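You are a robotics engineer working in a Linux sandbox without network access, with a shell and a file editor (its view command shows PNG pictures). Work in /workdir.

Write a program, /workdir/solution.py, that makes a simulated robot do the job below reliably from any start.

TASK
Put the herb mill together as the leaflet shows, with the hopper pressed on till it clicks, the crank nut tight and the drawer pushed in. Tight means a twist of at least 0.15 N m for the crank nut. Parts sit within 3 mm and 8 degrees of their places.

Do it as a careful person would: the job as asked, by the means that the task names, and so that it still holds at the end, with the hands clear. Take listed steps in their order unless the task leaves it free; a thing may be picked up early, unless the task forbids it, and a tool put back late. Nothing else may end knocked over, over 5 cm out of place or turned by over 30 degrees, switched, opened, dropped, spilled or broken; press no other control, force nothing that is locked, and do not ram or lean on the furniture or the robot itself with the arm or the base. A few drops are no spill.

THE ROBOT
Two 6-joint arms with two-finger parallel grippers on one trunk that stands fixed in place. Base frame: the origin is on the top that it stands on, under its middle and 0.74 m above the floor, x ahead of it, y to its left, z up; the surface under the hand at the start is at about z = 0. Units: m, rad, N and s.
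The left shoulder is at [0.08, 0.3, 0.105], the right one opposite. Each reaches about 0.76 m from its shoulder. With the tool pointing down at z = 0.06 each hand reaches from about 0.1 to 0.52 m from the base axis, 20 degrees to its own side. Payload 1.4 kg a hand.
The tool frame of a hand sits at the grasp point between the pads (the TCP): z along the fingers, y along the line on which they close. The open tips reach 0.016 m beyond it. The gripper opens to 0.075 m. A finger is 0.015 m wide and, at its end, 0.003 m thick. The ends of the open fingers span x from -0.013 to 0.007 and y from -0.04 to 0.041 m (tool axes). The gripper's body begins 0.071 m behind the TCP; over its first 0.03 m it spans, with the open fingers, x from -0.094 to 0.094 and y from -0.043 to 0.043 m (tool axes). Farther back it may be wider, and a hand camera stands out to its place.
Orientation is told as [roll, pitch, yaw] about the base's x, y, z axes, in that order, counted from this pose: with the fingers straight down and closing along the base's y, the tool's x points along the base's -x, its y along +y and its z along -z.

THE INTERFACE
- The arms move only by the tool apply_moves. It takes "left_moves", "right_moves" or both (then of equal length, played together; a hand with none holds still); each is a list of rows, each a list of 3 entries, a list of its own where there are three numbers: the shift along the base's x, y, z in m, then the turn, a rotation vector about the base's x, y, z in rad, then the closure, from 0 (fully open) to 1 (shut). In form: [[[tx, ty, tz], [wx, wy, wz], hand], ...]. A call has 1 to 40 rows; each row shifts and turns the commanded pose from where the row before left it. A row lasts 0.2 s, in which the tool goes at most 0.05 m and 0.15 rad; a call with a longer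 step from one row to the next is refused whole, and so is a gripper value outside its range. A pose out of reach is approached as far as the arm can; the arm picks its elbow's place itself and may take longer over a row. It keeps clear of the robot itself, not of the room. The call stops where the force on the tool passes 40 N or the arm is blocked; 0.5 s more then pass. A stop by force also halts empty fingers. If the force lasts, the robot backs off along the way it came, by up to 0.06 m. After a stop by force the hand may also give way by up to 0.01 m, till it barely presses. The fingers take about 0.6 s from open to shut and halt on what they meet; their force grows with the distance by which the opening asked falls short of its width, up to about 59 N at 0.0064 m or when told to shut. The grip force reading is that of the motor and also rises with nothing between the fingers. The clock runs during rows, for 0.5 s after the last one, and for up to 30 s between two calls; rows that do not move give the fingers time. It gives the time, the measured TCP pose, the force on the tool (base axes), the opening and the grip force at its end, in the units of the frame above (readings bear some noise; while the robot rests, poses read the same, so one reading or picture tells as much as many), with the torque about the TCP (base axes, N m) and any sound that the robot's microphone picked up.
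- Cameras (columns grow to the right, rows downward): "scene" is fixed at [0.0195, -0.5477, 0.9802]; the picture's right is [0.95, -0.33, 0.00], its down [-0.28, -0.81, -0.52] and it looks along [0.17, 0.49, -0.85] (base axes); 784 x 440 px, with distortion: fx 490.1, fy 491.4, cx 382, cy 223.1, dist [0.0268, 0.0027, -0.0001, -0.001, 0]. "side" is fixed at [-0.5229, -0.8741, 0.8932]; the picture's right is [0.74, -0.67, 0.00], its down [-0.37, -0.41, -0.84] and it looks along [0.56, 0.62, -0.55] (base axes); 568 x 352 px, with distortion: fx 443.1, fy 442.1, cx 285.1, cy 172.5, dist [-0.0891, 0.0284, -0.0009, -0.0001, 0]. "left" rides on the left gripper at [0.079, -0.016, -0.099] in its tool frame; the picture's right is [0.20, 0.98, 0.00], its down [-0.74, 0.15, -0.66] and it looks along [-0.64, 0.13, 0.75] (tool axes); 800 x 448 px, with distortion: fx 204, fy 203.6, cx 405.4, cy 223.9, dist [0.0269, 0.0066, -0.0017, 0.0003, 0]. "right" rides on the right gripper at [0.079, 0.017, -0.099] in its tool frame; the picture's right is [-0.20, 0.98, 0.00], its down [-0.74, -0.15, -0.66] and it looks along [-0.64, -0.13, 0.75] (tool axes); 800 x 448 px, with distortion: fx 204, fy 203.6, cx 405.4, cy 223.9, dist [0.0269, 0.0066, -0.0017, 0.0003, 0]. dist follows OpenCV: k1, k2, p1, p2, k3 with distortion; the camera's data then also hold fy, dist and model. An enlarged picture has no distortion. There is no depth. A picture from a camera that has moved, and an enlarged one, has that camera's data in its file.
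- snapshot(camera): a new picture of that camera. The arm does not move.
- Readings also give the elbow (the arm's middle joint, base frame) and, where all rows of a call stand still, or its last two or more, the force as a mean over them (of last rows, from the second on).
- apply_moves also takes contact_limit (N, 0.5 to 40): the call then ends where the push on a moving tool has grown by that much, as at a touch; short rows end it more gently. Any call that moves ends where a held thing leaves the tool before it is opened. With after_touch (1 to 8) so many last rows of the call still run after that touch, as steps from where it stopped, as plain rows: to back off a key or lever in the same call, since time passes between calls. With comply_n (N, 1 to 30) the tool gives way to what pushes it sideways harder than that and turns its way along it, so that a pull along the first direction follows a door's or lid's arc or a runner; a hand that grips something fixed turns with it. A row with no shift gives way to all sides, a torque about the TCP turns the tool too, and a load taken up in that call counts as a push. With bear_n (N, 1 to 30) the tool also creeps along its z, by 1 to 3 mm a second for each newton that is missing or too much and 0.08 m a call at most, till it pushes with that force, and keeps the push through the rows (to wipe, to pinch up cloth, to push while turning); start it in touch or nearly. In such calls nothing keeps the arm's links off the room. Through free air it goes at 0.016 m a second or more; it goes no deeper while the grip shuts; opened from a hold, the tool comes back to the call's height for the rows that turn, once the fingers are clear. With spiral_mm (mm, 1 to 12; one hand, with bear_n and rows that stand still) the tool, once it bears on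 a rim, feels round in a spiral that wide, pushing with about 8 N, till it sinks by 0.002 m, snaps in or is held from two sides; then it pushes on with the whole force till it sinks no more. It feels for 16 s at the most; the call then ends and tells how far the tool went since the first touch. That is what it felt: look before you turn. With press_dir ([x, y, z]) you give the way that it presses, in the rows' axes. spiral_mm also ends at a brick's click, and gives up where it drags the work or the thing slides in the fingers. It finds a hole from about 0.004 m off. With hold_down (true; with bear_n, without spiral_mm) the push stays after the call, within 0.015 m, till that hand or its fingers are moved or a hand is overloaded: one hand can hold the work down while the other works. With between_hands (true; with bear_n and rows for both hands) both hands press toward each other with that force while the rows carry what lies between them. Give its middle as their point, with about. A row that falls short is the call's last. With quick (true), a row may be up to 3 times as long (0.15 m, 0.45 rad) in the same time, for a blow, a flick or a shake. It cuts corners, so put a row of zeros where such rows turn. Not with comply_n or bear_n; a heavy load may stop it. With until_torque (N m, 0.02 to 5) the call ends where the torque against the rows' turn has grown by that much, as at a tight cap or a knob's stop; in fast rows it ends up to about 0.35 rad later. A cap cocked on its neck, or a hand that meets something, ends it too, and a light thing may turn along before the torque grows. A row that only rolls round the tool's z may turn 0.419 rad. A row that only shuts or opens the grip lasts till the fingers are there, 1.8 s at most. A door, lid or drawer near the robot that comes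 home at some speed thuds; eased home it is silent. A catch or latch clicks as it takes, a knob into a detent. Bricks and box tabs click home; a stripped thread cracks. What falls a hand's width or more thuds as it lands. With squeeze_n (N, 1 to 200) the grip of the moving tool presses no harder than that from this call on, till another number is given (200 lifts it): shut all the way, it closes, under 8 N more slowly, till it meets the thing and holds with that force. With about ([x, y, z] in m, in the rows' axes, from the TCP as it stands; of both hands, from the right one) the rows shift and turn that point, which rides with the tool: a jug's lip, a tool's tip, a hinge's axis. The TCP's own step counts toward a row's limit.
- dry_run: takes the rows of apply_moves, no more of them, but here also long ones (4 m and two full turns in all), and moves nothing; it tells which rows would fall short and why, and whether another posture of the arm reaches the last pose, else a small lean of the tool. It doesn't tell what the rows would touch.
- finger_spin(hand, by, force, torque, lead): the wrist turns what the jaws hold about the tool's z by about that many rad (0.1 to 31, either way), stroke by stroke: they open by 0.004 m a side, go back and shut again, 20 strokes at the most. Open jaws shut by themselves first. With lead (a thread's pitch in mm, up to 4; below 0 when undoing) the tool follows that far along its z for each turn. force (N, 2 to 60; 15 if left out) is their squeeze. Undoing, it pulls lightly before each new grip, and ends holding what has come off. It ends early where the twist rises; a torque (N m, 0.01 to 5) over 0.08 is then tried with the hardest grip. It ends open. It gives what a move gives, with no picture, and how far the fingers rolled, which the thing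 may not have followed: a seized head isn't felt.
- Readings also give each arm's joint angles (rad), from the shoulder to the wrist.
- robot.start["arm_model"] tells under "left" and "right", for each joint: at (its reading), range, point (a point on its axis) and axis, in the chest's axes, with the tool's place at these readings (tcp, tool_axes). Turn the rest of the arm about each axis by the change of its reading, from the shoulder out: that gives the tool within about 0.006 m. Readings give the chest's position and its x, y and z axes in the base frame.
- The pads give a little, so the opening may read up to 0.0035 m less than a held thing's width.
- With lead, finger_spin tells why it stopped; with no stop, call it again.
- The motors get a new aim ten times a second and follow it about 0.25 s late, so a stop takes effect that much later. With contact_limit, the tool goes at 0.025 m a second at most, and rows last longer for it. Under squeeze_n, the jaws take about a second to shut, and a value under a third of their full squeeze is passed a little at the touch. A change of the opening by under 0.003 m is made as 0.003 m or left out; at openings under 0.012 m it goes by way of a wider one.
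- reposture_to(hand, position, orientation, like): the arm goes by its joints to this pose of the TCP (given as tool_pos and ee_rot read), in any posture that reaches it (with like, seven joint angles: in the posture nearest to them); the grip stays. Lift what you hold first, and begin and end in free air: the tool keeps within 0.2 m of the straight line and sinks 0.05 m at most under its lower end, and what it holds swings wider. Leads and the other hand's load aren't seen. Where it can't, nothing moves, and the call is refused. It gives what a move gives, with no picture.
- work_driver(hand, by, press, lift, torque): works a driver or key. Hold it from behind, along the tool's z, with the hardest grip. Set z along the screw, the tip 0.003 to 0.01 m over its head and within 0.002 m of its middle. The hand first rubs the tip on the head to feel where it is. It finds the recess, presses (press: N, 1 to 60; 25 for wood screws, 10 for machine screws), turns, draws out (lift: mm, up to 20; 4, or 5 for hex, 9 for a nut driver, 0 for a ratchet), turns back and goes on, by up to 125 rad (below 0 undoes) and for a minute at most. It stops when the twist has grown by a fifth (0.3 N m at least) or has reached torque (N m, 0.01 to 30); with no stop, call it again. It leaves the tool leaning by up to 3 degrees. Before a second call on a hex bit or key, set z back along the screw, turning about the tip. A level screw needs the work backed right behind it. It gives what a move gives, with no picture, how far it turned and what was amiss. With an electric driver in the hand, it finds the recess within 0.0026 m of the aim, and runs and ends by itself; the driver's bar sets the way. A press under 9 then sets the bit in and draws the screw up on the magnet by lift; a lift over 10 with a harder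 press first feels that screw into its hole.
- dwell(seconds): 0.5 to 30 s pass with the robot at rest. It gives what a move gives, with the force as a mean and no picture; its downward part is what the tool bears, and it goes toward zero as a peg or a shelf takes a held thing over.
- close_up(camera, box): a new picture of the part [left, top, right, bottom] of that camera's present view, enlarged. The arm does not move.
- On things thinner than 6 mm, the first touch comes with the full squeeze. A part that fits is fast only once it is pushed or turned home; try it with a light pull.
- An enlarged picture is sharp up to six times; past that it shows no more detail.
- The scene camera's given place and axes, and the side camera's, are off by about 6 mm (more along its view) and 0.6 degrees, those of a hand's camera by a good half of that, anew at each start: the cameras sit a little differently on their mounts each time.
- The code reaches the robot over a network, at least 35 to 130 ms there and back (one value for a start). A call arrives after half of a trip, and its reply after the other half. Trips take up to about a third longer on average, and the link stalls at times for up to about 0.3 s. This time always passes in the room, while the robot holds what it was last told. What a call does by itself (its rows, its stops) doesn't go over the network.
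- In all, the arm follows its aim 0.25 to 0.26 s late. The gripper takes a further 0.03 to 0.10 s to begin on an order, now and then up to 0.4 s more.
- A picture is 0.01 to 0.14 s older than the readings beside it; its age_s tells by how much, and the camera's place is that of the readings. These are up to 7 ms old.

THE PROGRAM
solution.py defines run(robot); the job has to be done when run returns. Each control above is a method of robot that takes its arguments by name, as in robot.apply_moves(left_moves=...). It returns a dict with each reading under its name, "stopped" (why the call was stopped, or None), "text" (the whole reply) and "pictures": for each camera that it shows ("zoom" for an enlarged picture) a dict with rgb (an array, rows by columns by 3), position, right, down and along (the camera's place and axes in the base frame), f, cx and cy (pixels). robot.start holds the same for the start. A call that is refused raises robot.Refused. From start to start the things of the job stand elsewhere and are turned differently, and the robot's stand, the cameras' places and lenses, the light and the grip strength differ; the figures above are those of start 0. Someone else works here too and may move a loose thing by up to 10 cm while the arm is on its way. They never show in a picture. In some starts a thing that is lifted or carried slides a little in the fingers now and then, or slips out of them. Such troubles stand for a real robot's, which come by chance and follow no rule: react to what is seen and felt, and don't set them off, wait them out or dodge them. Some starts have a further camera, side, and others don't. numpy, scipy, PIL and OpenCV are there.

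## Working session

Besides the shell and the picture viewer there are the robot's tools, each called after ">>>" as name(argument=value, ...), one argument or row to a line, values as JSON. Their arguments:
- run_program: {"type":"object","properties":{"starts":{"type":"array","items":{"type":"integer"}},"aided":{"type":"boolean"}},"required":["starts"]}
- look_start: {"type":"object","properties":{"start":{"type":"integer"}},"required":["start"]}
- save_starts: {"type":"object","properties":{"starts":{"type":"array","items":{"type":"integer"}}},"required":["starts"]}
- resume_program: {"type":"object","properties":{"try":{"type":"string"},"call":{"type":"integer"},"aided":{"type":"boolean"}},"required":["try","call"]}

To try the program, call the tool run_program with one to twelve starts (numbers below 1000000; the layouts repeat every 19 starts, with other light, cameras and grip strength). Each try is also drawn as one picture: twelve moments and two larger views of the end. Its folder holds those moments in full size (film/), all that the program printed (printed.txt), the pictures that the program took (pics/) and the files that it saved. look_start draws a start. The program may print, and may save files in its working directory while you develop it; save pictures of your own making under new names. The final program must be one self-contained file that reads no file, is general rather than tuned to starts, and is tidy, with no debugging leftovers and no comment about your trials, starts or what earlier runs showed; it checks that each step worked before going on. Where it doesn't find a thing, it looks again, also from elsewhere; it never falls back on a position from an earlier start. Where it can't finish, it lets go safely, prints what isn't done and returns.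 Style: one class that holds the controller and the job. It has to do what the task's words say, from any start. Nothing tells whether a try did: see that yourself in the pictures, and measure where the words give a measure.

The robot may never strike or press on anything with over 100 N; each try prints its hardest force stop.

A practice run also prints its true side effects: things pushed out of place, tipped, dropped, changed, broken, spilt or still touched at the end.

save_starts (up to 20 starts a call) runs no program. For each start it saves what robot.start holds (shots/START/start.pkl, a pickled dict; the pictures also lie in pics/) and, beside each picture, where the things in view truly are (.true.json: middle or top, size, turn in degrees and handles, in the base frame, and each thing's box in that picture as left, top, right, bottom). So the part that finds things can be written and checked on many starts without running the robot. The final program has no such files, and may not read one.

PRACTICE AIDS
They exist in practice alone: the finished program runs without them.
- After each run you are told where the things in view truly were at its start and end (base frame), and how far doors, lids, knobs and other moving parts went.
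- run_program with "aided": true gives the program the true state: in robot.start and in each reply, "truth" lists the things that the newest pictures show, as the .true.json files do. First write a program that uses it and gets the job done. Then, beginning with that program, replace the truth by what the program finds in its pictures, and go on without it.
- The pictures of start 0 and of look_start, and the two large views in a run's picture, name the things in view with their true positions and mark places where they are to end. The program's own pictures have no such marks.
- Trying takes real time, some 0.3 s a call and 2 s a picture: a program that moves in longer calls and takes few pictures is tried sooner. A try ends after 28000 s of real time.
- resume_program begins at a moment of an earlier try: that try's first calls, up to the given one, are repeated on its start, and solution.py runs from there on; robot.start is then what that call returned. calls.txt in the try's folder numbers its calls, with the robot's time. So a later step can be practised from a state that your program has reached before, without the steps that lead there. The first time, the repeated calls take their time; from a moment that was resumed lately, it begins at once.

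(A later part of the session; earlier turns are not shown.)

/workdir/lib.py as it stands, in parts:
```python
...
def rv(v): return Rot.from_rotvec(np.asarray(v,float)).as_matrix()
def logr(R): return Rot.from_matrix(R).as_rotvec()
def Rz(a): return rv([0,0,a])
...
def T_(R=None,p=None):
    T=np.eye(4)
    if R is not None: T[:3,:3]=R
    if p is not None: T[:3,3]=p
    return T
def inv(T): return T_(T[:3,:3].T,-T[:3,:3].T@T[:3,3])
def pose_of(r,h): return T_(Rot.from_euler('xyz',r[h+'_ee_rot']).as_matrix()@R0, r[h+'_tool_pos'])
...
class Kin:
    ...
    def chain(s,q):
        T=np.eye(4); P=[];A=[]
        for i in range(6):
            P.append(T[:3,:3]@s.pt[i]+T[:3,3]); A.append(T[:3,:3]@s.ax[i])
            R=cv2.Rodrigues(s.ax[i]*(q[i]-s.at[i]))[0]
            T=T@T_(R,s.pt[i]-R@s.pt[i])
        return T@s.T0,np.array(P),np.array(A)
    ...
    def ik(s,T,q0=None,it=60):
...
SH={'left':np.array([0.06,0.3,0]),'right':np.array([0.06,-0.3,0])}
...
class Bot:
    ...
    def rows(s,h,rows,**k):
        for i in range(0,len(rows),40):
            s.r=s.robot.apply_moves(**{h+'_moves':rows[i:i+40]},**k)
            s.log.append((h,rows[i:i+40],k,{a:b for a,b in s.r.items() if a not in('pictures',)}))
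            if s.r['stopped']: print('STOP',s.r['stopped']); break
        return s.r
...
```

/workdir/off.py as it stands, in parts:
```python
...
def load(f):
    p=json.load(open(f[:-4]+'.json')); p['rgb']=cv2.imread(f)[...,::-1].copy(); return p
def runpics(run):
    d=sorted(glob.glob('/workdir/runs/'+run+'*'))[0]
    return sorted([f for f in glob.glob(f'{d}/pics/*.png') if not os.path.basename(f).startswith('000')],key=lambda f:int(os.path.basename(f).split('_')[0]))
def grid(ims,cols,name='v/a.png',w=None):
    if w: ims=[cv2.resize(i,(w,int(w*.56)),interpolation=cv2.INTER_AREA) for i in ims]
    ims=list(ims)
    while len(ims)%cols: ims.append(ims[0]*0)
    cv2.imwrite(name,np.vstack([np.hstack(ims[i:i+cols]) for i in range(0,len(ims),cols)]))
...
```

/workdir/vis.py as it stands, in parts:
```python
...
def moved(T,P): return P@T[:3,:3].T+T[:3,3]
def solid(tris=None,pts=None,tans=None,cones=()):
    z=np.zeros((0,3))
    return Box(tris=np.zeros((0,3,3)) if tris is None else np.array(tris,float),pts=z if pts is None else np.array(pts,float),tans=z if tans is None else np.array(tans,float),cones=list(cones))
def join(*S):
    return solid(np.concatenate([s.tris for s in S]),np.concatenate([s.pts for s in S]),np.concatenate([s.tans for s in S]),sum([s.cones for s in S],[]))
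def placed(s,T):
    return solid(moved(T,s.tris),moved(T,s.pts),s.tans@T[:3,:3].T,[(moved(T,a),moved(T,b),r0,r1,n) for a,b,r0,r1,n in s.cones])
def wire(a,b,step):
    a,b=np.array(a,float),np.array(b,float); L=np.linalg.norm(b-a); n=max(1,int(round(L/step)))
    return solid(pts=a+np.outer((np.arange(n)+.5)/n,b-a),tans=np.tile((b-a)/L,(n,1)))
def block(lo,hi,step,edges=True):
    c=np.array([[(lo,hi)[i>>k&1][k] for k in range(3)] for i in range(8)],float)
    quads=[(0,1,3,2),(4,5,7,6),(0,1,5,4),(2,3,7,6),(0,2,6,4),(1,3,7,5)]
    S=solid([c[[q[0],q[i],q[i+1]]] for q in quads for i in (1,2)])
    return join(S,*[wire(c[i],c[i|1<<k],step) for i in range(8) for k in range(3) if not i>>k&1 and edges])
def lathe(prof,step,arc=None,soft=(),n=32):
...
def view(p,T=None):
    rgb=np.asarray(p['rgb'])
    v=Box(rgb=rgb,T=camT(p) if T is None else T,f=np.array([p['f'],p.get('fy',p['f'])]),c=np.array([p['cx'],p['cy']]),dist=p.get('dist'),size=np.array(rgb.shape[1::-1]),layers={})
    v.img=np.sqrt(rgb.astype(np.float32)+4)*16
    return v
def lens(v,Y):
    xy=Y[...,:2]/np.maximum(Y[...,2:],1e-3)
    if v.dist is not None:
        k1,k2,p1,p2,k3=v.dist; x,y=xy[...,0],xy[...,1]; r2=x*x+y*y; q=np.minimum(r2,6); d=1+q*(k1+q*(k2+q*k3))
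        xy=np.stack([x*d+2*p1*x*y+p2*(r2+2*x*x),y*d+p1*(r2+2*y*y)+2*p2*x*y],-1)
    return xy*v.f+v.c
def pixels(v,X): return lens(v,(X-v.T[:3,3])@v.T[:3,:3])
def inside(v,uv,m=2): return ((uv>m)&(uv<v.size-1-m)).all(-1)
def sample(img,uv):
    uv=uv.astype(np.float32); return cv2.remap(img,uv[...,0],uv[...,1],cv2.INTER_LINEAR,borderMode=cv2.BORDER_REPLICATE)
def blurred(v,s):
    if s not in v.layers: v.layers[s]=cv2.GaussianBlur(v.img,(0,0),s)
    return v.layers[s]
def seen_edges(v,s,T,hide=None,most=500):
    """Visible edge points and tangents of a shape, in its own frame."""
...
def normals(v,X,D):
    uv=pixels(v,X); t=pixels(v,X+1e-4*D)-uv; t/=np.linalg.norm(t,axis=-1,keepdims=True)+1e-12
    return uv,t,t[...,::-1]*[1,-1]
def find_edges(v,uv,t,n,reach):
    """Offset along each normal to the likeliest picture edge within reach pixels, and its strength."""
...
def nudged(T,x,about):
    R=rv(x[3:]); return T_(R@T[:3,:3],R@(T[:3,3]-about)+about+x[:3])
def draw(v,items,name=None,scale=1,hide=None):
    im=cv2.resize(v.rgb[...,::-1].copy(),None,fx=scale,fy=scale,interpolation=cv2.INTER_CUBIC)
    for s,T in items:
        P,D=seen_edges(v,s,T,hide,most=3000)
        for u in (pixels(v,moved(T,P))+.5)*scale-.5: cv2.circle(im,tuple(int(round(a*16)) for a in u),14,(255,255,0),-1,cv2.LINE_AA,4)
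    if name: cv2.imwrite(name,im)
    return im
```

View /workdir/v/a.png

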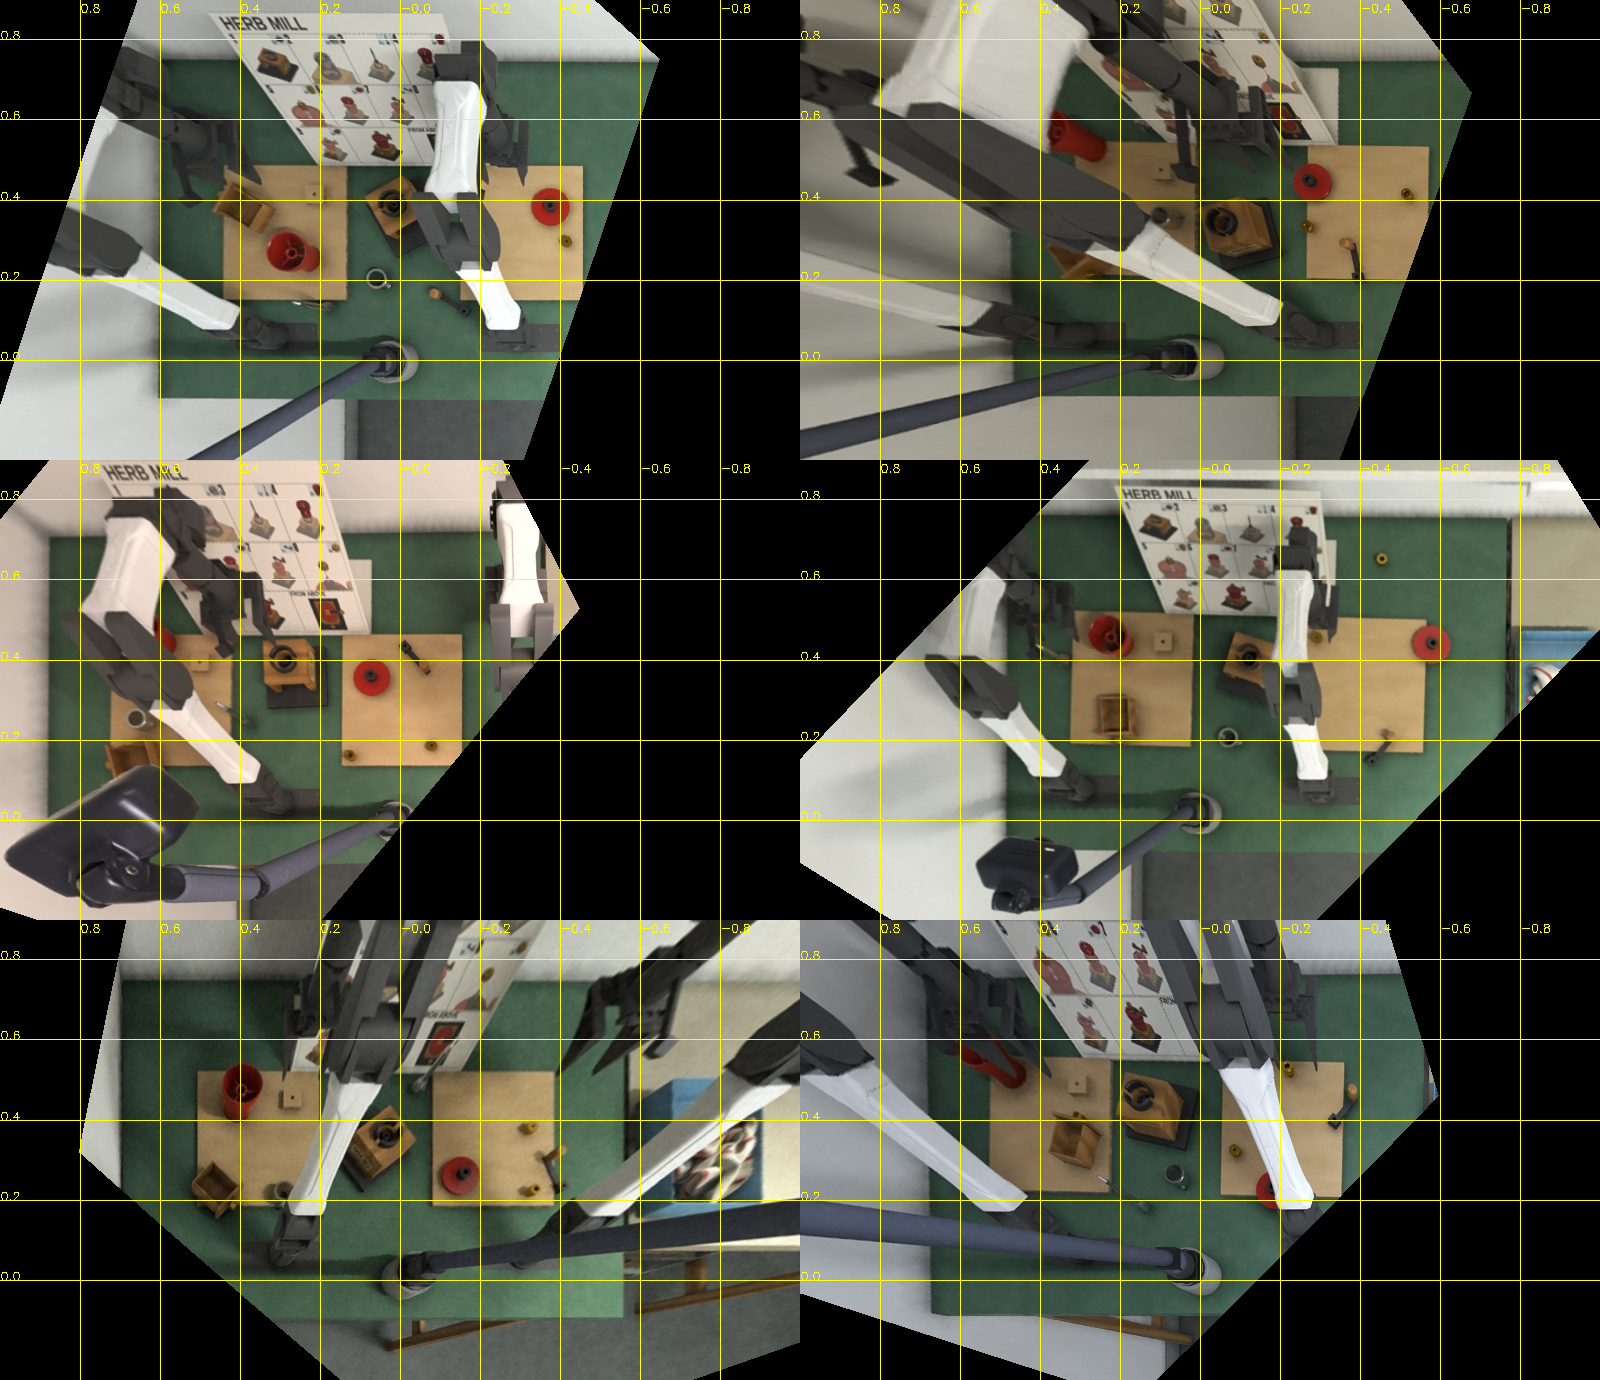

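View /workdir/runs/005_start10/film.png

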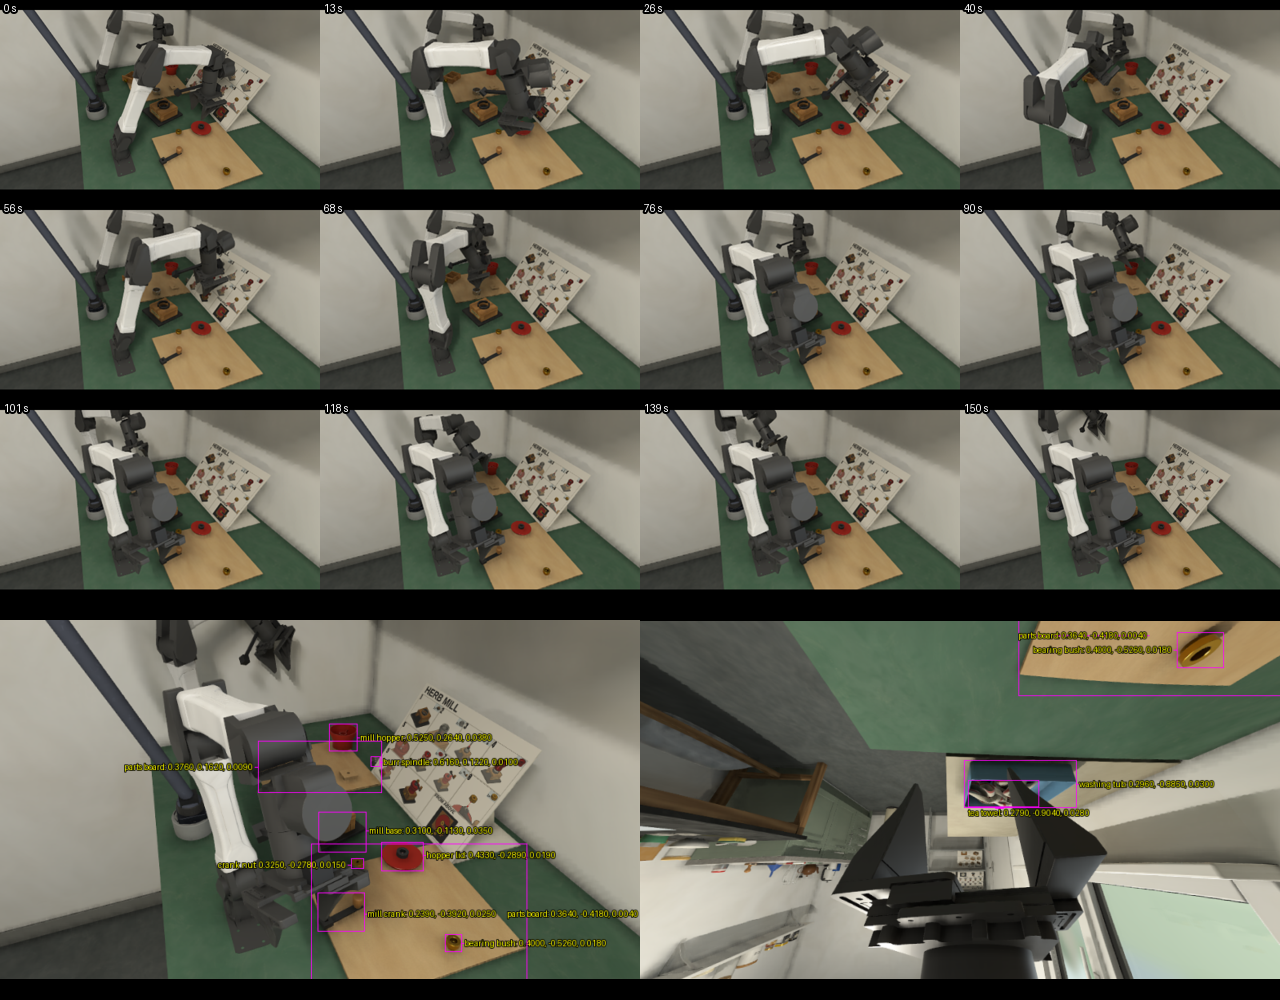

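```bash
cd /workdir
cat > shapes0.py <<'EOF'
from vis import *
BASE=dict(W=.05,D=.05,Df=.05,H=.058,slot=.0046,ro=.031,ri=.0243,top=.0695,ch=.0012,co=.001,pl=.012,roof=.046,wi=.036,rh=.018,off=.013,rb=.008,rp=.0045,zb=.054)
def base(d,st=.002):
    W,D,H=d['W'],d['D'],d['H']
    a=np.arcsin(d['slot']/.027)
    collar=[(d['ro'],H),(d['ro'],d['top']-d['co']),(d['ro']-d['co'],d['top']),(d['ri']+d['ch'],d['top']),(d['ri'],d['top']-d['ch']),(d['ri'],H),(d['ro'],H)]
    f=-d['Df'];pl=d['pl'];wi=d['wi'];rf=d['roof'];rh=d['rh']
    parts=[block([-.075,-.075-d['off'],0],[.075,.075-d['off'],d['pl']],st),block([-W,f,rf],[W,-.025,H],st,False),block([-W,.025,rf],[W,D,H],st,False),
      block([-W,f,rf],[-.025,D,H],st,False),block([.025,f,rf],[W,D,H],st,False),
      block([-W,f,pl],[-wi,D,rf],st,False),block([wi,f,pl],[W,D,rf],st,False),block([-wi,D-.006,pl],[wi,D,rf],st,False),
      lathe(collar,st/2,(a,np.pi-a)),lathe(collar,st/2,(np.pi+a,2*np.pi-a)),
      lathe([(.037,H),(rh,H),(rh,rf)],st/2,soft=(0,)),lathe([(d['rb'],rf),(d['rb'],d['zb']),(d['rp'],d['zb']),(d['rp'],rf)],st/2,soft=(0,3))]
    for poly in ([(-W,f,H),(W,f,H),(W,D,H),(-W,D,H),(-W,f,H),(-W,f,pl),(-wi,f,pl),(-wi,f,rf),(wi,f,rf),(wi,f,pl),(W,f,pl),(W,f,H)],[(W,f,pl),(W,D,pl),(W,D,H)],[(W,D,pl),(-W,D,pl),(-W,D,H)],[(-W,D,pl),(-W,f,pl)],[(wi,f,pl),(wi,0,pl)],[(-wi,f,pl),(-wi,0,pl)]):
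        parts+=[wire(a,b,st) for a,b in zip(poly,poly[1:])]
    return join(*parts)
def quad(c,st):
    c=np.array(c,float); return join(solid([c[[0,1,2]],c[[0,2,3]]]),*[wire(c[i],c[(i+1)%4],st) for i in range(4)])
def board(st=.008): return quad([(-.165,-.15,.008),(.165,-.15,.008),(.165,.15,.008),(-.165,.15,.008)],st)
def leaflet(d,st=.008): return quad([(d['x0'],-d['w'],d['z0']),(d['x1'],-d['w'],d['z1']),(d['x1'],d['w'],d['z1']),(d['x0'],d['w'],d['z0'])],st)
LEAF=dict(x0=-.0965,x1=.06,z0=.001,z1=.265,w=.21)
EOF
cat > m_arm.py <<'EOF'
from off import *
import shapes0 as S, sys
def truth(k):
    out=[]
    for c in ('scene','side','left','right'):
        for t in json.load(open(f'shots/{k}/pics/000_{c}.true.json'))['things']:
            if not any(t['name']==o['name'] and t['centre']==o['centre'] for o in out): out.append(t)
    return out
def marks(k):
    M=[]
    for t in truth(k):
        if 'yaw' not in t: continue
        c=np.r_[t['centre'][:2],0]; a=np.radians(t['yaw'])
        if t['name']=='parts board': M.append([S.board(),T_(Rz(a+np.pi/2),c)])
        if t['name']=='leaflet': M.append([S.leaflet(S.LEAF),T_(Rz(a+np.pi/2),c)])
        if t['name']=='mill base': M.append([S.base(S.BASE,.006),T_(Rz(a),c)@T_(p=[0,.013,0])])
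    return M
def clear(uv): return uv[:,1]<175+np.maximum(0,np.abs(uv[:,0]-400)-80)*1.0
if __name__=='__main__':
  k=int(sys.argv[1]); run=f'005_start{k}'
  log=pickle.load(open(f'runs/{run}/log.pkl','rb')); F=runpics(run); M=marks(k)
  V=[];R=[];n=0
  for e in log:
    if e[0]=='pic':
        if e[1] in SH: v=view(load(F[n])); v.h=e[1]; v.read=v.T.copy(); v.r=last; V.append(v)
        n+=1
    else: last=e[3]
  W=join(*[placed(s,T) for s,T in M])
  for v in V:
    P,D=seen_edges(v,W,np.eye(4)); uv,t,n=normals(v,P,D); ok=clear(uv); P,D,n=P[ok][::2],D[ok][::2],n[ok][::2]
    im=blurred(v,2.5); gx=cv2.Sobel(im,-1,1,0)/8*5; gy=cv2.Sobel(im,-1,0,1)/8*5
    g=np.radians(np.arange(-5,5.1,.7)); W3=np.stack(np.meshgrid(g,g,g),-1).reshape(-1,3)
    Y=(P-v.T[:3,3])@v.T[:3,:3]; U=lens(v,Y[None]+np.cross(W3[:,None],Y[None]))
    s=((sample(gx,U)*n[:,:1]+sample(gy,U)*n[:,1:])**2).sum(2); w=W3[(s/(s+400)*inside(v,U)).mean(1).argmax()]
    v.T=v.T@T_(rv(-w))
  nm=len(M); LF=dict(S.LEAF); li=[i for i in range(nm) if len(M[i][0].tris)==2 and M[i][0].pts[:,2].max()>.1][0]
  for it,reach in enumerate((6,6,4,4,3,3,2,2,1.5,1.5,1,1,1)):
    N=3*nm+6*len(V)+4; H=np.zeros((N,N)); g=np.zeros(N); tris=np.concatenate([moved(T,s.tris) for s,T in M])
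    for i,v in enumerate(V):
        v.sc=[]
        for j,(s,T) in enumerate(M):
            P,D=seen_edges(v,s,T,tris,most=150); X=moved(T,P)
            if len(P)==0: continue
            uv,t,n=normals(v,X,D@T[:3,:3].T); ok=clear(uv)
            if ok.sum()==0: continue
            X,uv,t,n,P=X[ok],uv[ok],t[ok],n[ok],P[ok]; e,q=find_edges(v,uv,t,n,reach)
            G=np.stack([((pixels(v,X+1e-6*a)-uv)*n).sum(1)/1e-6 for a in np.eye(3)],1)
            Jm=np.zeros((len(X),N)); Jm[:,3*j:3*j+2]=G[:,:2]; Jm[:,3*j+2]=np.cross(X-T[:3,3],G)[:,2]
            o=3*nm+6*i; Jm[:,o:o+3]=-G; Jm[:,o+3:o+6]=-np.cross(X-v.T[:3,3],G)
            if j==li:
                f=(P[:,2]-LF['z0'])/(LF['z1']-LF['z0']); Gl=G@T[:3,:3]
                Jm[:,-4:]=np.c_[Gl[:,0]*(1-f),Gl[:,0]*f,Gl[:,2]*f,Gl[:,1]*P[:,1]/LF['w']]
            w=q/(1+(e/reach*1.5)**2)/reach**2; H+=Jm.T@(Jm*w[:,None]); g+=Jm.T@(w*e); v.sc+=list(q*np.exp(-.5*e**2))
    M0=marks(k); Wt=np.r_[np.tile([.0003**-2]*2+[.005**-2],nm),np.tile([.01**-2]*3+[.05**-2]*3,len(V)),[.02**-2]*4]
    for j in range(nm): g[3*j:3*j+3]+=Wt[:3]*np.r_[(M0[j][1]-M[j][1])[:2,3],logr(M0[j][1][:3,:3]@M[j][1][:3,:3].T)[2]]
    x=np.linalg.solve(H+np.diag(Wt),g)
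    for j in range(nm): M[j][1]=nudged(M[j][1],np.r_[x[3*j:3*j+2],0,0,0,x[3*j+2]],M[j][1][:3,3])
    for i,v in enumerate(V): o=3*nm+6*i; v.T=nudged(v.T,x[o:o+6],v.T[:3,3])
    for kk,a in zip(('x0','x1','z1','w'),x[-4:]): LF[kk]+=a
    M[li][0]=S.leaflet(LF)
  C=np.linalg.inv(H+np.diag(Wt)); print(LF); out=[]
  for s,T in M: print(T[:2,3],np.degrees(logr(T[:3,:3])[2]))
  for i,v in enumerate(V):
    o=3*nm+6*i; sd=np.sqrt(np.diag(C)[o:o+6])
    print(v.h[0],'%.2f %d'%(np.mean(v.sc),len(v.sc)),np.round((v.T-v.read)[:3,3]*1000,1),np.round(np.degrees(logr(v.T[:3,:3]@v.read[:3,:3].T)),2),'sd %.1f'%(sd[:3].max()*1000))
    out.append((v.h,v.T,v.read,v.r,np.mean(v.sc),C[o:o+6,o:o+6]))
  pickle.dump(out,open(f'arm{k}.pkl','wb'))
  W=join(*[placed(s,T) for s,T in M])
  grid([draw(v,[(W,np.eye(4))]) for v in V[2::8]],2,w=700)
EOF
python3 m_arm.py 10 | head -6; python3 m_arm.py 8 | head -6; python3 m_arm.py 0
```

```text
{'x0': np.float64(-0.0930082789609702), 'x1': np.float64(0.05168101253993386), 'z0': 0.001, 'z1': np.float64(0.2621374111357911), 'w': np.float64(0.21133900716074142)}
[ 0.3138 -0.125 ] -165.13085880571978
[0.3756 0.1623] -1.1635911197717497
[ 0.364  -0.4186] -1.1554172126467754
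[ 0.631  -0.1333] -0.8947238522484995
r 0.73 119 [-9.1 -0.6  1.9] [-3.02 -2.68  1.75] sd 2.2
{'x0': np.float64(-0.09297136016944983), 'x1': np.float64(0.055108197997668744), 'z0': 0.001, 'z1': np.float64(0.2606868252804797), 'w': np.float64(0.21070882042374667)}
[0.3089 0.0776] 127.27271050222183
[0.3461 0.3574] -0.19834290969816235
[ 0.3456 -0.2224] 0.050370235472491025
[0.607  0.0686] 0.13910460894187393
r 0.72 306 [-1.6  0.4  1.7] [-1.41 -1.48  1.13] sd 1.4
{'x0': np.float64(-0.09308936067106471), 'x1': np.float64(0.06044978385993572), 'z0': 0.001, 'z1': np.float64(0.2623922746379236), 'w': np.float64(0.20992478227316327)}
[ 0.3674 -0.0187] -60.12629799749935
[0.316  0.2771] 0.04999054016995883
[ 0.3179 -0.303 ] 0.21765702358780578
[ 0.578  -0.0119] 0.2979552624790454
r 0.86 95 [ 2.4 -0.4 -4.4] [ 0.63  0.75 -0.17] sd 2.5
r 0.83 156 [-2.9  0.8 -2.5] [-0.45  1.06 -1.52] sd 1.6
r 0.60 431 [-6.9  0.3  2.8] [-0.43  2.57 -1.4 ] sd 0.7
r 0.69 359 [ 0.9  0.1 -7.4] [-0.06  1.85 -0.49] sd 0.6
r 0.80 281 [0.1 6.3 1. ] [ 0.19  1.68 -0.99] sd 0.8
r 0.75 387 [-4.7 -0.8 -0.1] [-0.88  2.47 -1.25] sd 0.5
r 0.69 367 [ 0.3 -0.1 -8.6] [ 0.29  1.83 -0.46] sd 0.8
r 0.71 387 [ 0.7  4.8 -2.7] [ 0.39  1.53 -0.55] sd 0.5
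r 0.68 357 [4.1 4.8 1.5] [ 0.55  1.64 -0.55] sd 0.7
r 0.69 279 [-2.2 -2.2 -4.2] [-0.45  1.75 -1.11] sd 1.2
r 0.69 299 [-0.2 -0.9 -6.7] [ 0.1   1.65 -0.52] sd 1.0
r 0.98 69 [ 4.9 -0.2 -0.1] [ 1.32  0.5  -0.44] sd 4.3
r 0.79 162 [ 2.1  0.9 -4.4] [ 0.2   1.04 -1.16] sd 1.2
r 0.70 429 [-6.8 -2.9 -3.5] [-0.78  1.99 -0.87] sd 0.8
r 0.67 382 [-4.2  1.1  2. ] [-0.75  2.42 -0.87] sd 0.4
r 0.70 354 [ 2.8 -0.3 -5. ] [-0.07  1.35 -0.58] sd 0.5
l 0.88 148 [-4.8 -3.2 -2.7] [-0.02 -1.68  1.7 ] sd 1.3
l 0.71 309 [-4.5 -6.1 -2.6] [ 0.28 -1.59  1.44] sd 0.6
l 0.73 129 [ 3.6 -4.1 -0.9] [-0.39 -0.79  1.21] sd 1.4
l 0.70 332 [0.6 0.2 0.8] [-0.39 -0.39  0.78] sd 1.0
l 0.87 87 [-1.1  2.1  2.7] [-1.02 -0.89  0.64] sd 1.5
l 0.75 364 [-3.3 -0.5  0.6] [ 0.41 -0.5   1.86] sd 0.6
l 0.73 365 [-5.3 -5.7 -4. ] [ 0.06 -1.13  1.27] sd 0.6
l 0.87 130 [-3.7  6.1  0.2] [-0.71 -1.62  0.52] sd 1.4
l 0.64 371 [-0.6 -1.7 -1.5] [-1.16 -1.29  0.89] sd 0.8
l 0.73 267 [-1.1 -5.1 -1.1] [ 0.24 -0.82  1.25] sd 0.5
l 0.72 403 [-1.7 -3.  -2.7] [ 0.51 -1.05  1.13] sd 0.5
l 0.84 215 [-8.1 -2.7 -2.2] [-0.17 -1.82  1.74] sd 0.9
l 0.71 422 [-6.7 -0.7  0.3] [ 0.32 -0.91  2.06] sd 0.8
l 0.81 247 [-8.9 -1.5 -2.3] [-0.88 -1.67  1.68] sd 1.1
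l 0.74 330 [-2.3 -3.9 -4.3] [ 0.69 -1.38  0.9 ] sd 0.5
l 0.90 100 [-1.8 -0.9  1.9] [-0.47 -1.13  0.56] sd 1.7
```

View /workdir/v/a.png

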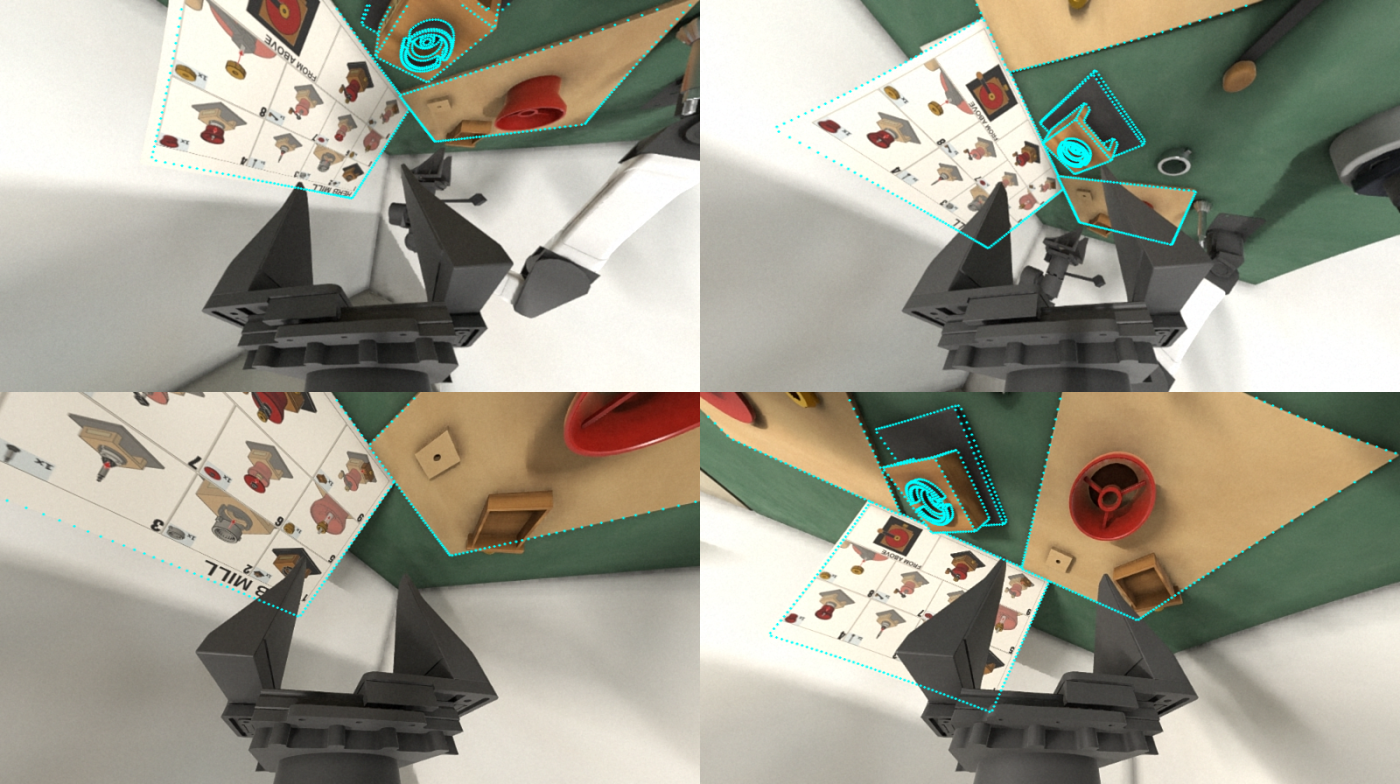

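```bash
cd /workdir; cat > m_arm2.py <<'EOF'
from off import *
def feats(K,q,Tc,which):
    T,P,A=K.chain(q); c=Tc[:3,3]
    col=lambda j:np.r_[np.cross(A[j],c-P[j]),A[j]]
    # gravity torques from lumped masses
    pts=[(1.5,(P[1]+P[2])/2,1),(1.0,(P[2]+P[3])/2,2),(.45,P[3],2),(.4,P[4],3),(.75,T[:3,3]-.12*T[:3,2],5)]
    tau=[sum(m*np.cross(x-P[j],[0,0,-9.81])@A[j] for m,x,l in pts if l>=j) for j in range(6)]
    F=[];S=[];Nm=[]
    for j in range(6): F.append(col(j)); S.append(.03); Nm.append('off%d'%j)
    for k in range(3): F.append(np.r_[T[:3,k],0,0,0]); S.append(.003); Nm.append('cam%d'%k)
    for k in range(3): F.append(np.r_[0,0,0,T[:3,k]]); S.append(.006); Nm.append('camr%d'%k)
    if 'sag' in which:
        for j in (1,2,3,4): F.append(col(j)*tau[j]); S.append(.02); Nm.append('sag%d'%j)
    if 'lash' in which:
        for j in (1,2,3,4): F.append(col(j)*np.tanh(tau[j]/.1)); S.append(.01); Nm.append('lash%d'%j)
    if 'gain' in which:
        for j in range(6): F.append(col(j)*(q[j]-K.at[j])); S.append(.02); Nm.append('gain%d'%j)
    if 'base' in which:
        for k in range(3): e=np.eye(3)[k]; F.append(np.r_[e,0,0,0]); S.append(.003); Nm.append('b%d'%k)
        for k in range(2): e=np.eye(3)[k]; F.append(np.r_[np.cross(e,c-P[0]),e]); S.append(.01); Nm.append('br%d'%k)
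    if 'tcp' in which:
        for k in range(3): e=T[:3,k]; F.append(np.r_[np.cross(e,c-T[:3,3]),e]); S.append(.05); Nm.append('tr%d'%k)
    return np.array(F).T,np.array(S),Nm
for which in ((),('sag',),('sag','base'),('sag','lash'),('sag','gain'),('sag','tcp'),('sag','lash','gain','base','tcp')):
  print(which)
  for k in (0,8,10):
    st=pickle.load(open(f'shots/{k}/start.pkl','rb')); D=pickle.load(open(f'arm{k}.pkl','rb'))
    for h in SH:
        K=Kin(st,h); rows=[]
        for hh,Tt,Tr,r,sc,C in D:
            if hh!=h or sc<.58: continue
            q=K.ik(pose_of(r,h),np.array(r[h+'_joint angles'])[J])[0]
            F,S,Nm=feats(K,q,Tr,which); e=np.r_[(Tt-Tr)[:3,3],logr(Tt[:3,:3]@Tr[:3,:3].T)]
            rows.append((F,e,np.linalg.inv(C+np.diag([.0007**2]*3+[.002**2]*3)),np.sqrt(np.diag(C)[:3].max())))
        x=np.linalg.solve(sum(F.T@W@F for F,e,W,s in rows)+np.diag(S**-2),sum(F.T@W@e for F,e,W,s in rows))
        res=np.array([e-F@x for F,e,W,s in rows if s<.0012]); raw=np.array([e for F,e,W,s in rows if s<.0012])
        print(' ',k,h[0],len(res),'chi %.1f'%np.mean([(e-F@x)@W@(e-F@x) for F,e,W,s in rows]),'raw %.1fmm %.2fdeg'%(np.sqrt((raw[:,:3]**2).sum(1).mean())*1000,np.degrees(np.sqrt((raw[:,3:]**2).sum(1).mean()))),np.round(res.std(0)*([1000]*3+[57.3]*3),2),' '.join('%s:%.0f'%(n,a*1000) for n,a in zip(Nm,x)) if which in (('sag',),('sag','tcp')) else '')
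EOF
python3 m_arm2.py
```

```text
()
  0 l 11 chi 28.5 raw 6.4mm 1.96deg [1.52 1.67 1.86 0.32 0.17 0.31] 
  0 r 11 chi 30.9 raw 6.7mm 2.18deg [2.26 1.43 2.87 0.39 0.28 0.4 ] 
  8 l 12 chi 33.5 raw 2.6mm 0.88deg [1.58 0.9  1.39 0.4  0.26 0.34] 
  8 r 9 chi 33.7 raw 7.3mm 2.91deg [2.58 2.15 1.78 0.33 0.46 0.39] 
  10 l 9 chi 24.4 raw 10.3mm 3.76deg [1.39 1.52 1.45 0.17 0.27 0.38] 
  10 r 9 chi 37.0 raw 6.4mm 4.85deg [1.95 3.17 3.27 0.25 0.44 0.25] 
('sag',)
  0 l 11 chi 20.8 raw 6.4mm 1.96deg [1.38 1.53 1.28 0.3  0.24 0.29] off0:8 off1:-29 off2:50 off3:-38 off4:16 off5:25 cam0:-1 cam1:-1 cam2:-4 camr0:-5 camr1:7 camr2:-1 sag1:2 sag2:-4 sag3:8 sag4:-10
  0 r 11 chi 24.9 raw 6.7mm 2.18deg [1.83 1.12 2.88 0.29 0.24 0.37] off0:-9 off1:4 off2:-2 off3:14 off4:-5 off5:15 cam0:-1 cam1:2 cam2:5 camr0:-4 camr1:4 camr2:-0 sag1:1 sag2:-1 sag3:22 sag4:22
  8 l 12 chi 32.9 raw 2.6mm 0.88deg [1.51 0.86 1.36 0.39 0.26 0.34] off0:-8 off1:3 off2:20 off3:-3 off4:-9 off5:-3 cam0:-2 cam1:-1 cam2:-2 camr0:-4 camr1:-1 camr2:0 sag1:-0 sag2:-2 sag3:7 sag4:10
  8 r 9 chi 28.8 raw 7.3mm 2.91deg [2.34 2.16 1.4  0.35 0.4  0.4 ] off0:21 off1:-18 off2:-52 off3:-17 off4:29 off5:-23 cam0:-0 cam1:0 cam2:0 camr0:4 camr1:3 camr2:-1 sag1:1 sag2:12 sag3:1 sag4:21
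  10 l 9 chi 20.1 raw 10.3mm 3.76deg [1.25 1.71 1.02 0.18 0.23 0.39] off0:26 off1:-32 off2:31 off3:-47 off4:51 off5:56 cam0:0 cam1:2 cam2:-1 camr0:-0 camr1:5 camr2:-3 sag1:1 sag2:-0 sag3:4 sag4:17
  10 r 9 chi 35.0 raw 6.4mm 4.85deg [2.18 3.15 3.06 0.26 0.52 0.26] off0:16 off1:-20 off2:27 off3:-48 off4:39 off5:-34 cam0:3 cam1:5 cam2:-6 camr0:4 camr1:-10 camr2:-4 sag1:1 sag2:-1 sag3:-4 sag4:20
('sag', 'base')
  0 l 11 chi 12.4 raw 6.4mm 1.96deg [1.43 1.18 0.8  0.24 0.16 0.31] 
  0 r 11 chi 17.3 raw 6.7mm 2.18deg [1.51 0.74 2.58 0.21 0.24 0.36] 
  8 l 12 chi 19.5 raw 2.6mm 0.88deg [1.29 0.78 1.07 0.17 0.22 0.35] 
  8 r 9 chi 23.0 raw 7.3mm 2.91deg [2.   1.74 1.34 0.32 0.35 0.4 ] 
  10 l 9 chi 14.4 raw 10.3mm 3.76deg [1.03 0.91 0.66 0.15 0.2  0.38] 
  10 r 9 chi 16.2 raw 6.4mm 4.85deg [1.93 1.04 1.92 0.2  0.46 0.23] 
('sag', 'lash')
  0 l 11 chi 20.5 raw 6.4mm 1.96deg [1.45 1.5  1.26 0.31 0.24 0.29] 
  0 r 11 chi 24.1 raw 6.7mm 2.18deg [1.77 1.12 2.86 0.29 0.24 0.36] 
  8 l 12 chi 27.9 raw 2.6mm 0.88deg [1.32 0.91 1.26 0.34 0.21 0.3 ] 
  8 r 9 chi 28.8 raw 7.3mm 2.91deg [2.35 2.17 1.39 0.34 0.39 0.4 ] 
  10 l 9 chi 19.4 raw 10.3mm 3.76deg [1.26 1.71 1.01 0.18 0.24 0.38] 
  10 r 9 chi 33.8 raw 6.4mm 4.85deg [2.07 3.1  3.07 0.26 0.52 0.26] 
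('sag', 'gain')
  0 l 11 chi 18.2 raw 6.4mm 1.96deg [1.24 1.46 1.13 0.3  0.23 0.2 ] 
  0 r 11 chi 20.3 raw 6.7mm 2.18deg [1.66 1.08 2.81 0.29 0.25 0.31] 
  8 l 12 chi 30.0 raw 2.6mm 0.88deg [1.42 0.92 1.45 0.37 0.26 0.29] 
  8 r 9 chi 22.9 raw 7.3mm 2.91deg [2.13 2.26 1.37 0.39 0.41 0.22] 
  10 l 9 chi 13.8 raw 10.3mm 3.76deg [1.34 1.39 0.8  0.13 0.15 0.24] 
  10 r 9 chi 28.4 raw 6.4mm 4.85deg [2.07 2.88 2.93 0.25 0.49 0.14] 
('sag', 'tcp')
  0 l 11 chi 20.8 raw 6.4mm 1.96deg [1.38 1.53 1.28 0.3  0.24 0.29] off0:8 off1:-29 off2:50 off3:-38 off4:16 off5:10 cam0:-0 cam1:-1 cam2:-3 camr0:0 camr1:-1 camr2:0 sag1:2 sag2:-3 sag3:9 sag4:-8 tr0:-6 tr1:8 tr2:-15
  0 r 11 chi 24.9 raw 6.7mm 2.18deg [1.83 1.12 2.88 0.29 0.24 0.37] off0:-9 off1:4 off2:-2 off3:14 off4:-4 off5:13 cam0:-0 cam1:3 cam2:5 camr0:-1 camr1:2 camr2:-1 sag1:1 sag2:-2 sag3:22 sag4:22 tr0:-3 tr1:2 tr2:3
  8 l 12 chi 32.9 raw 2.6mm 0.88deg [1.51 0.86 1.36 0.39 0.27 0.34] off0:-8 off1:3 off2:20 off3:-3 off4:-9 off5:0 cam0:-2 cam1:-0 cam2:-2 camr0:0 camr1:-1 camr2:0 sag1:-0 sag2:-2 sag3:7 sag4:10 tr0:-4 tr1:1 tr2:4
  8 r 9 chi 28.8 raw 7.3mm 2.91deg [2.33 2.16 1.4  0.35 0.4  0.4 ] off0:21 off1:-18 off2:-52 off3:-17 off4:28 off5:-8 cam0:-0 cam1:-0 cam2:0 camr0:-0 camr1:0 camr2:0 sag1:1 sag2:12 sag3:1 sag4:21 tr0:4 tr1:2 tr2:-16
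  10 l 9 chi 20.1 raw 10.3mm 3.76deg [1.25 1.71 1.03 0.19 0.23 0.39] off0:26 off1:-32 off2:31 off3:-47 off4:51 off5:15 cam0:1 cam1:0 cam2:-0 camr0:-0 camr1:0 camr2:-1 sag1:1 sag2:0 sag3:4 sag4:18 tr0:0 tr1:5 tr2:-43
  10 r 9 chi 35.0 raw 6.4mm 4.85deg [2.18 3.16 3.07 0.26 0.52 0.26] off0:16 off1:-19 off2:28 off3:-47 off4:39 off5:1 cam0:2 cam1:3 cam2:-7 camr0:-1 camr1:-1 camr2:-2 sag1:1 sag2:-1 sag3:-4 sag4:19 tr0:5 tr1:-10 tr2:-37
('sag', 'lash', 'gain', 'base', 'tcp')
  0 l 11 chi 8.2 raw 6.4mm 1.96deg [1.38 1.11 0.59 0.22 0.17 0.17] 
  0 r 11 chi 13.5 raw 6.7mm 2.18deg [1.41 0.76 2.45 0.18 0.23 0.28] 
  8 l 12 chi 16.4 raw 2.6mm 0.88deg [1.3  0.68 1.1  0.16 0.22 0.26] 
  8 r 9 chi 14.6 raw 7.3mm 2.91deg [1.92 1.75 1.37 0.35 0.36 0.21] 
  10 l 9 chi 9.0 raw 10.3mm 3.76deg [1.07 0.9  0.63 0.11 0.17 0.23] 
  10 r 9 chi 11.9 raw 6.4mm 4.85deg [1.85 0.92 1.65 0.19 0.39 0.11] 
```

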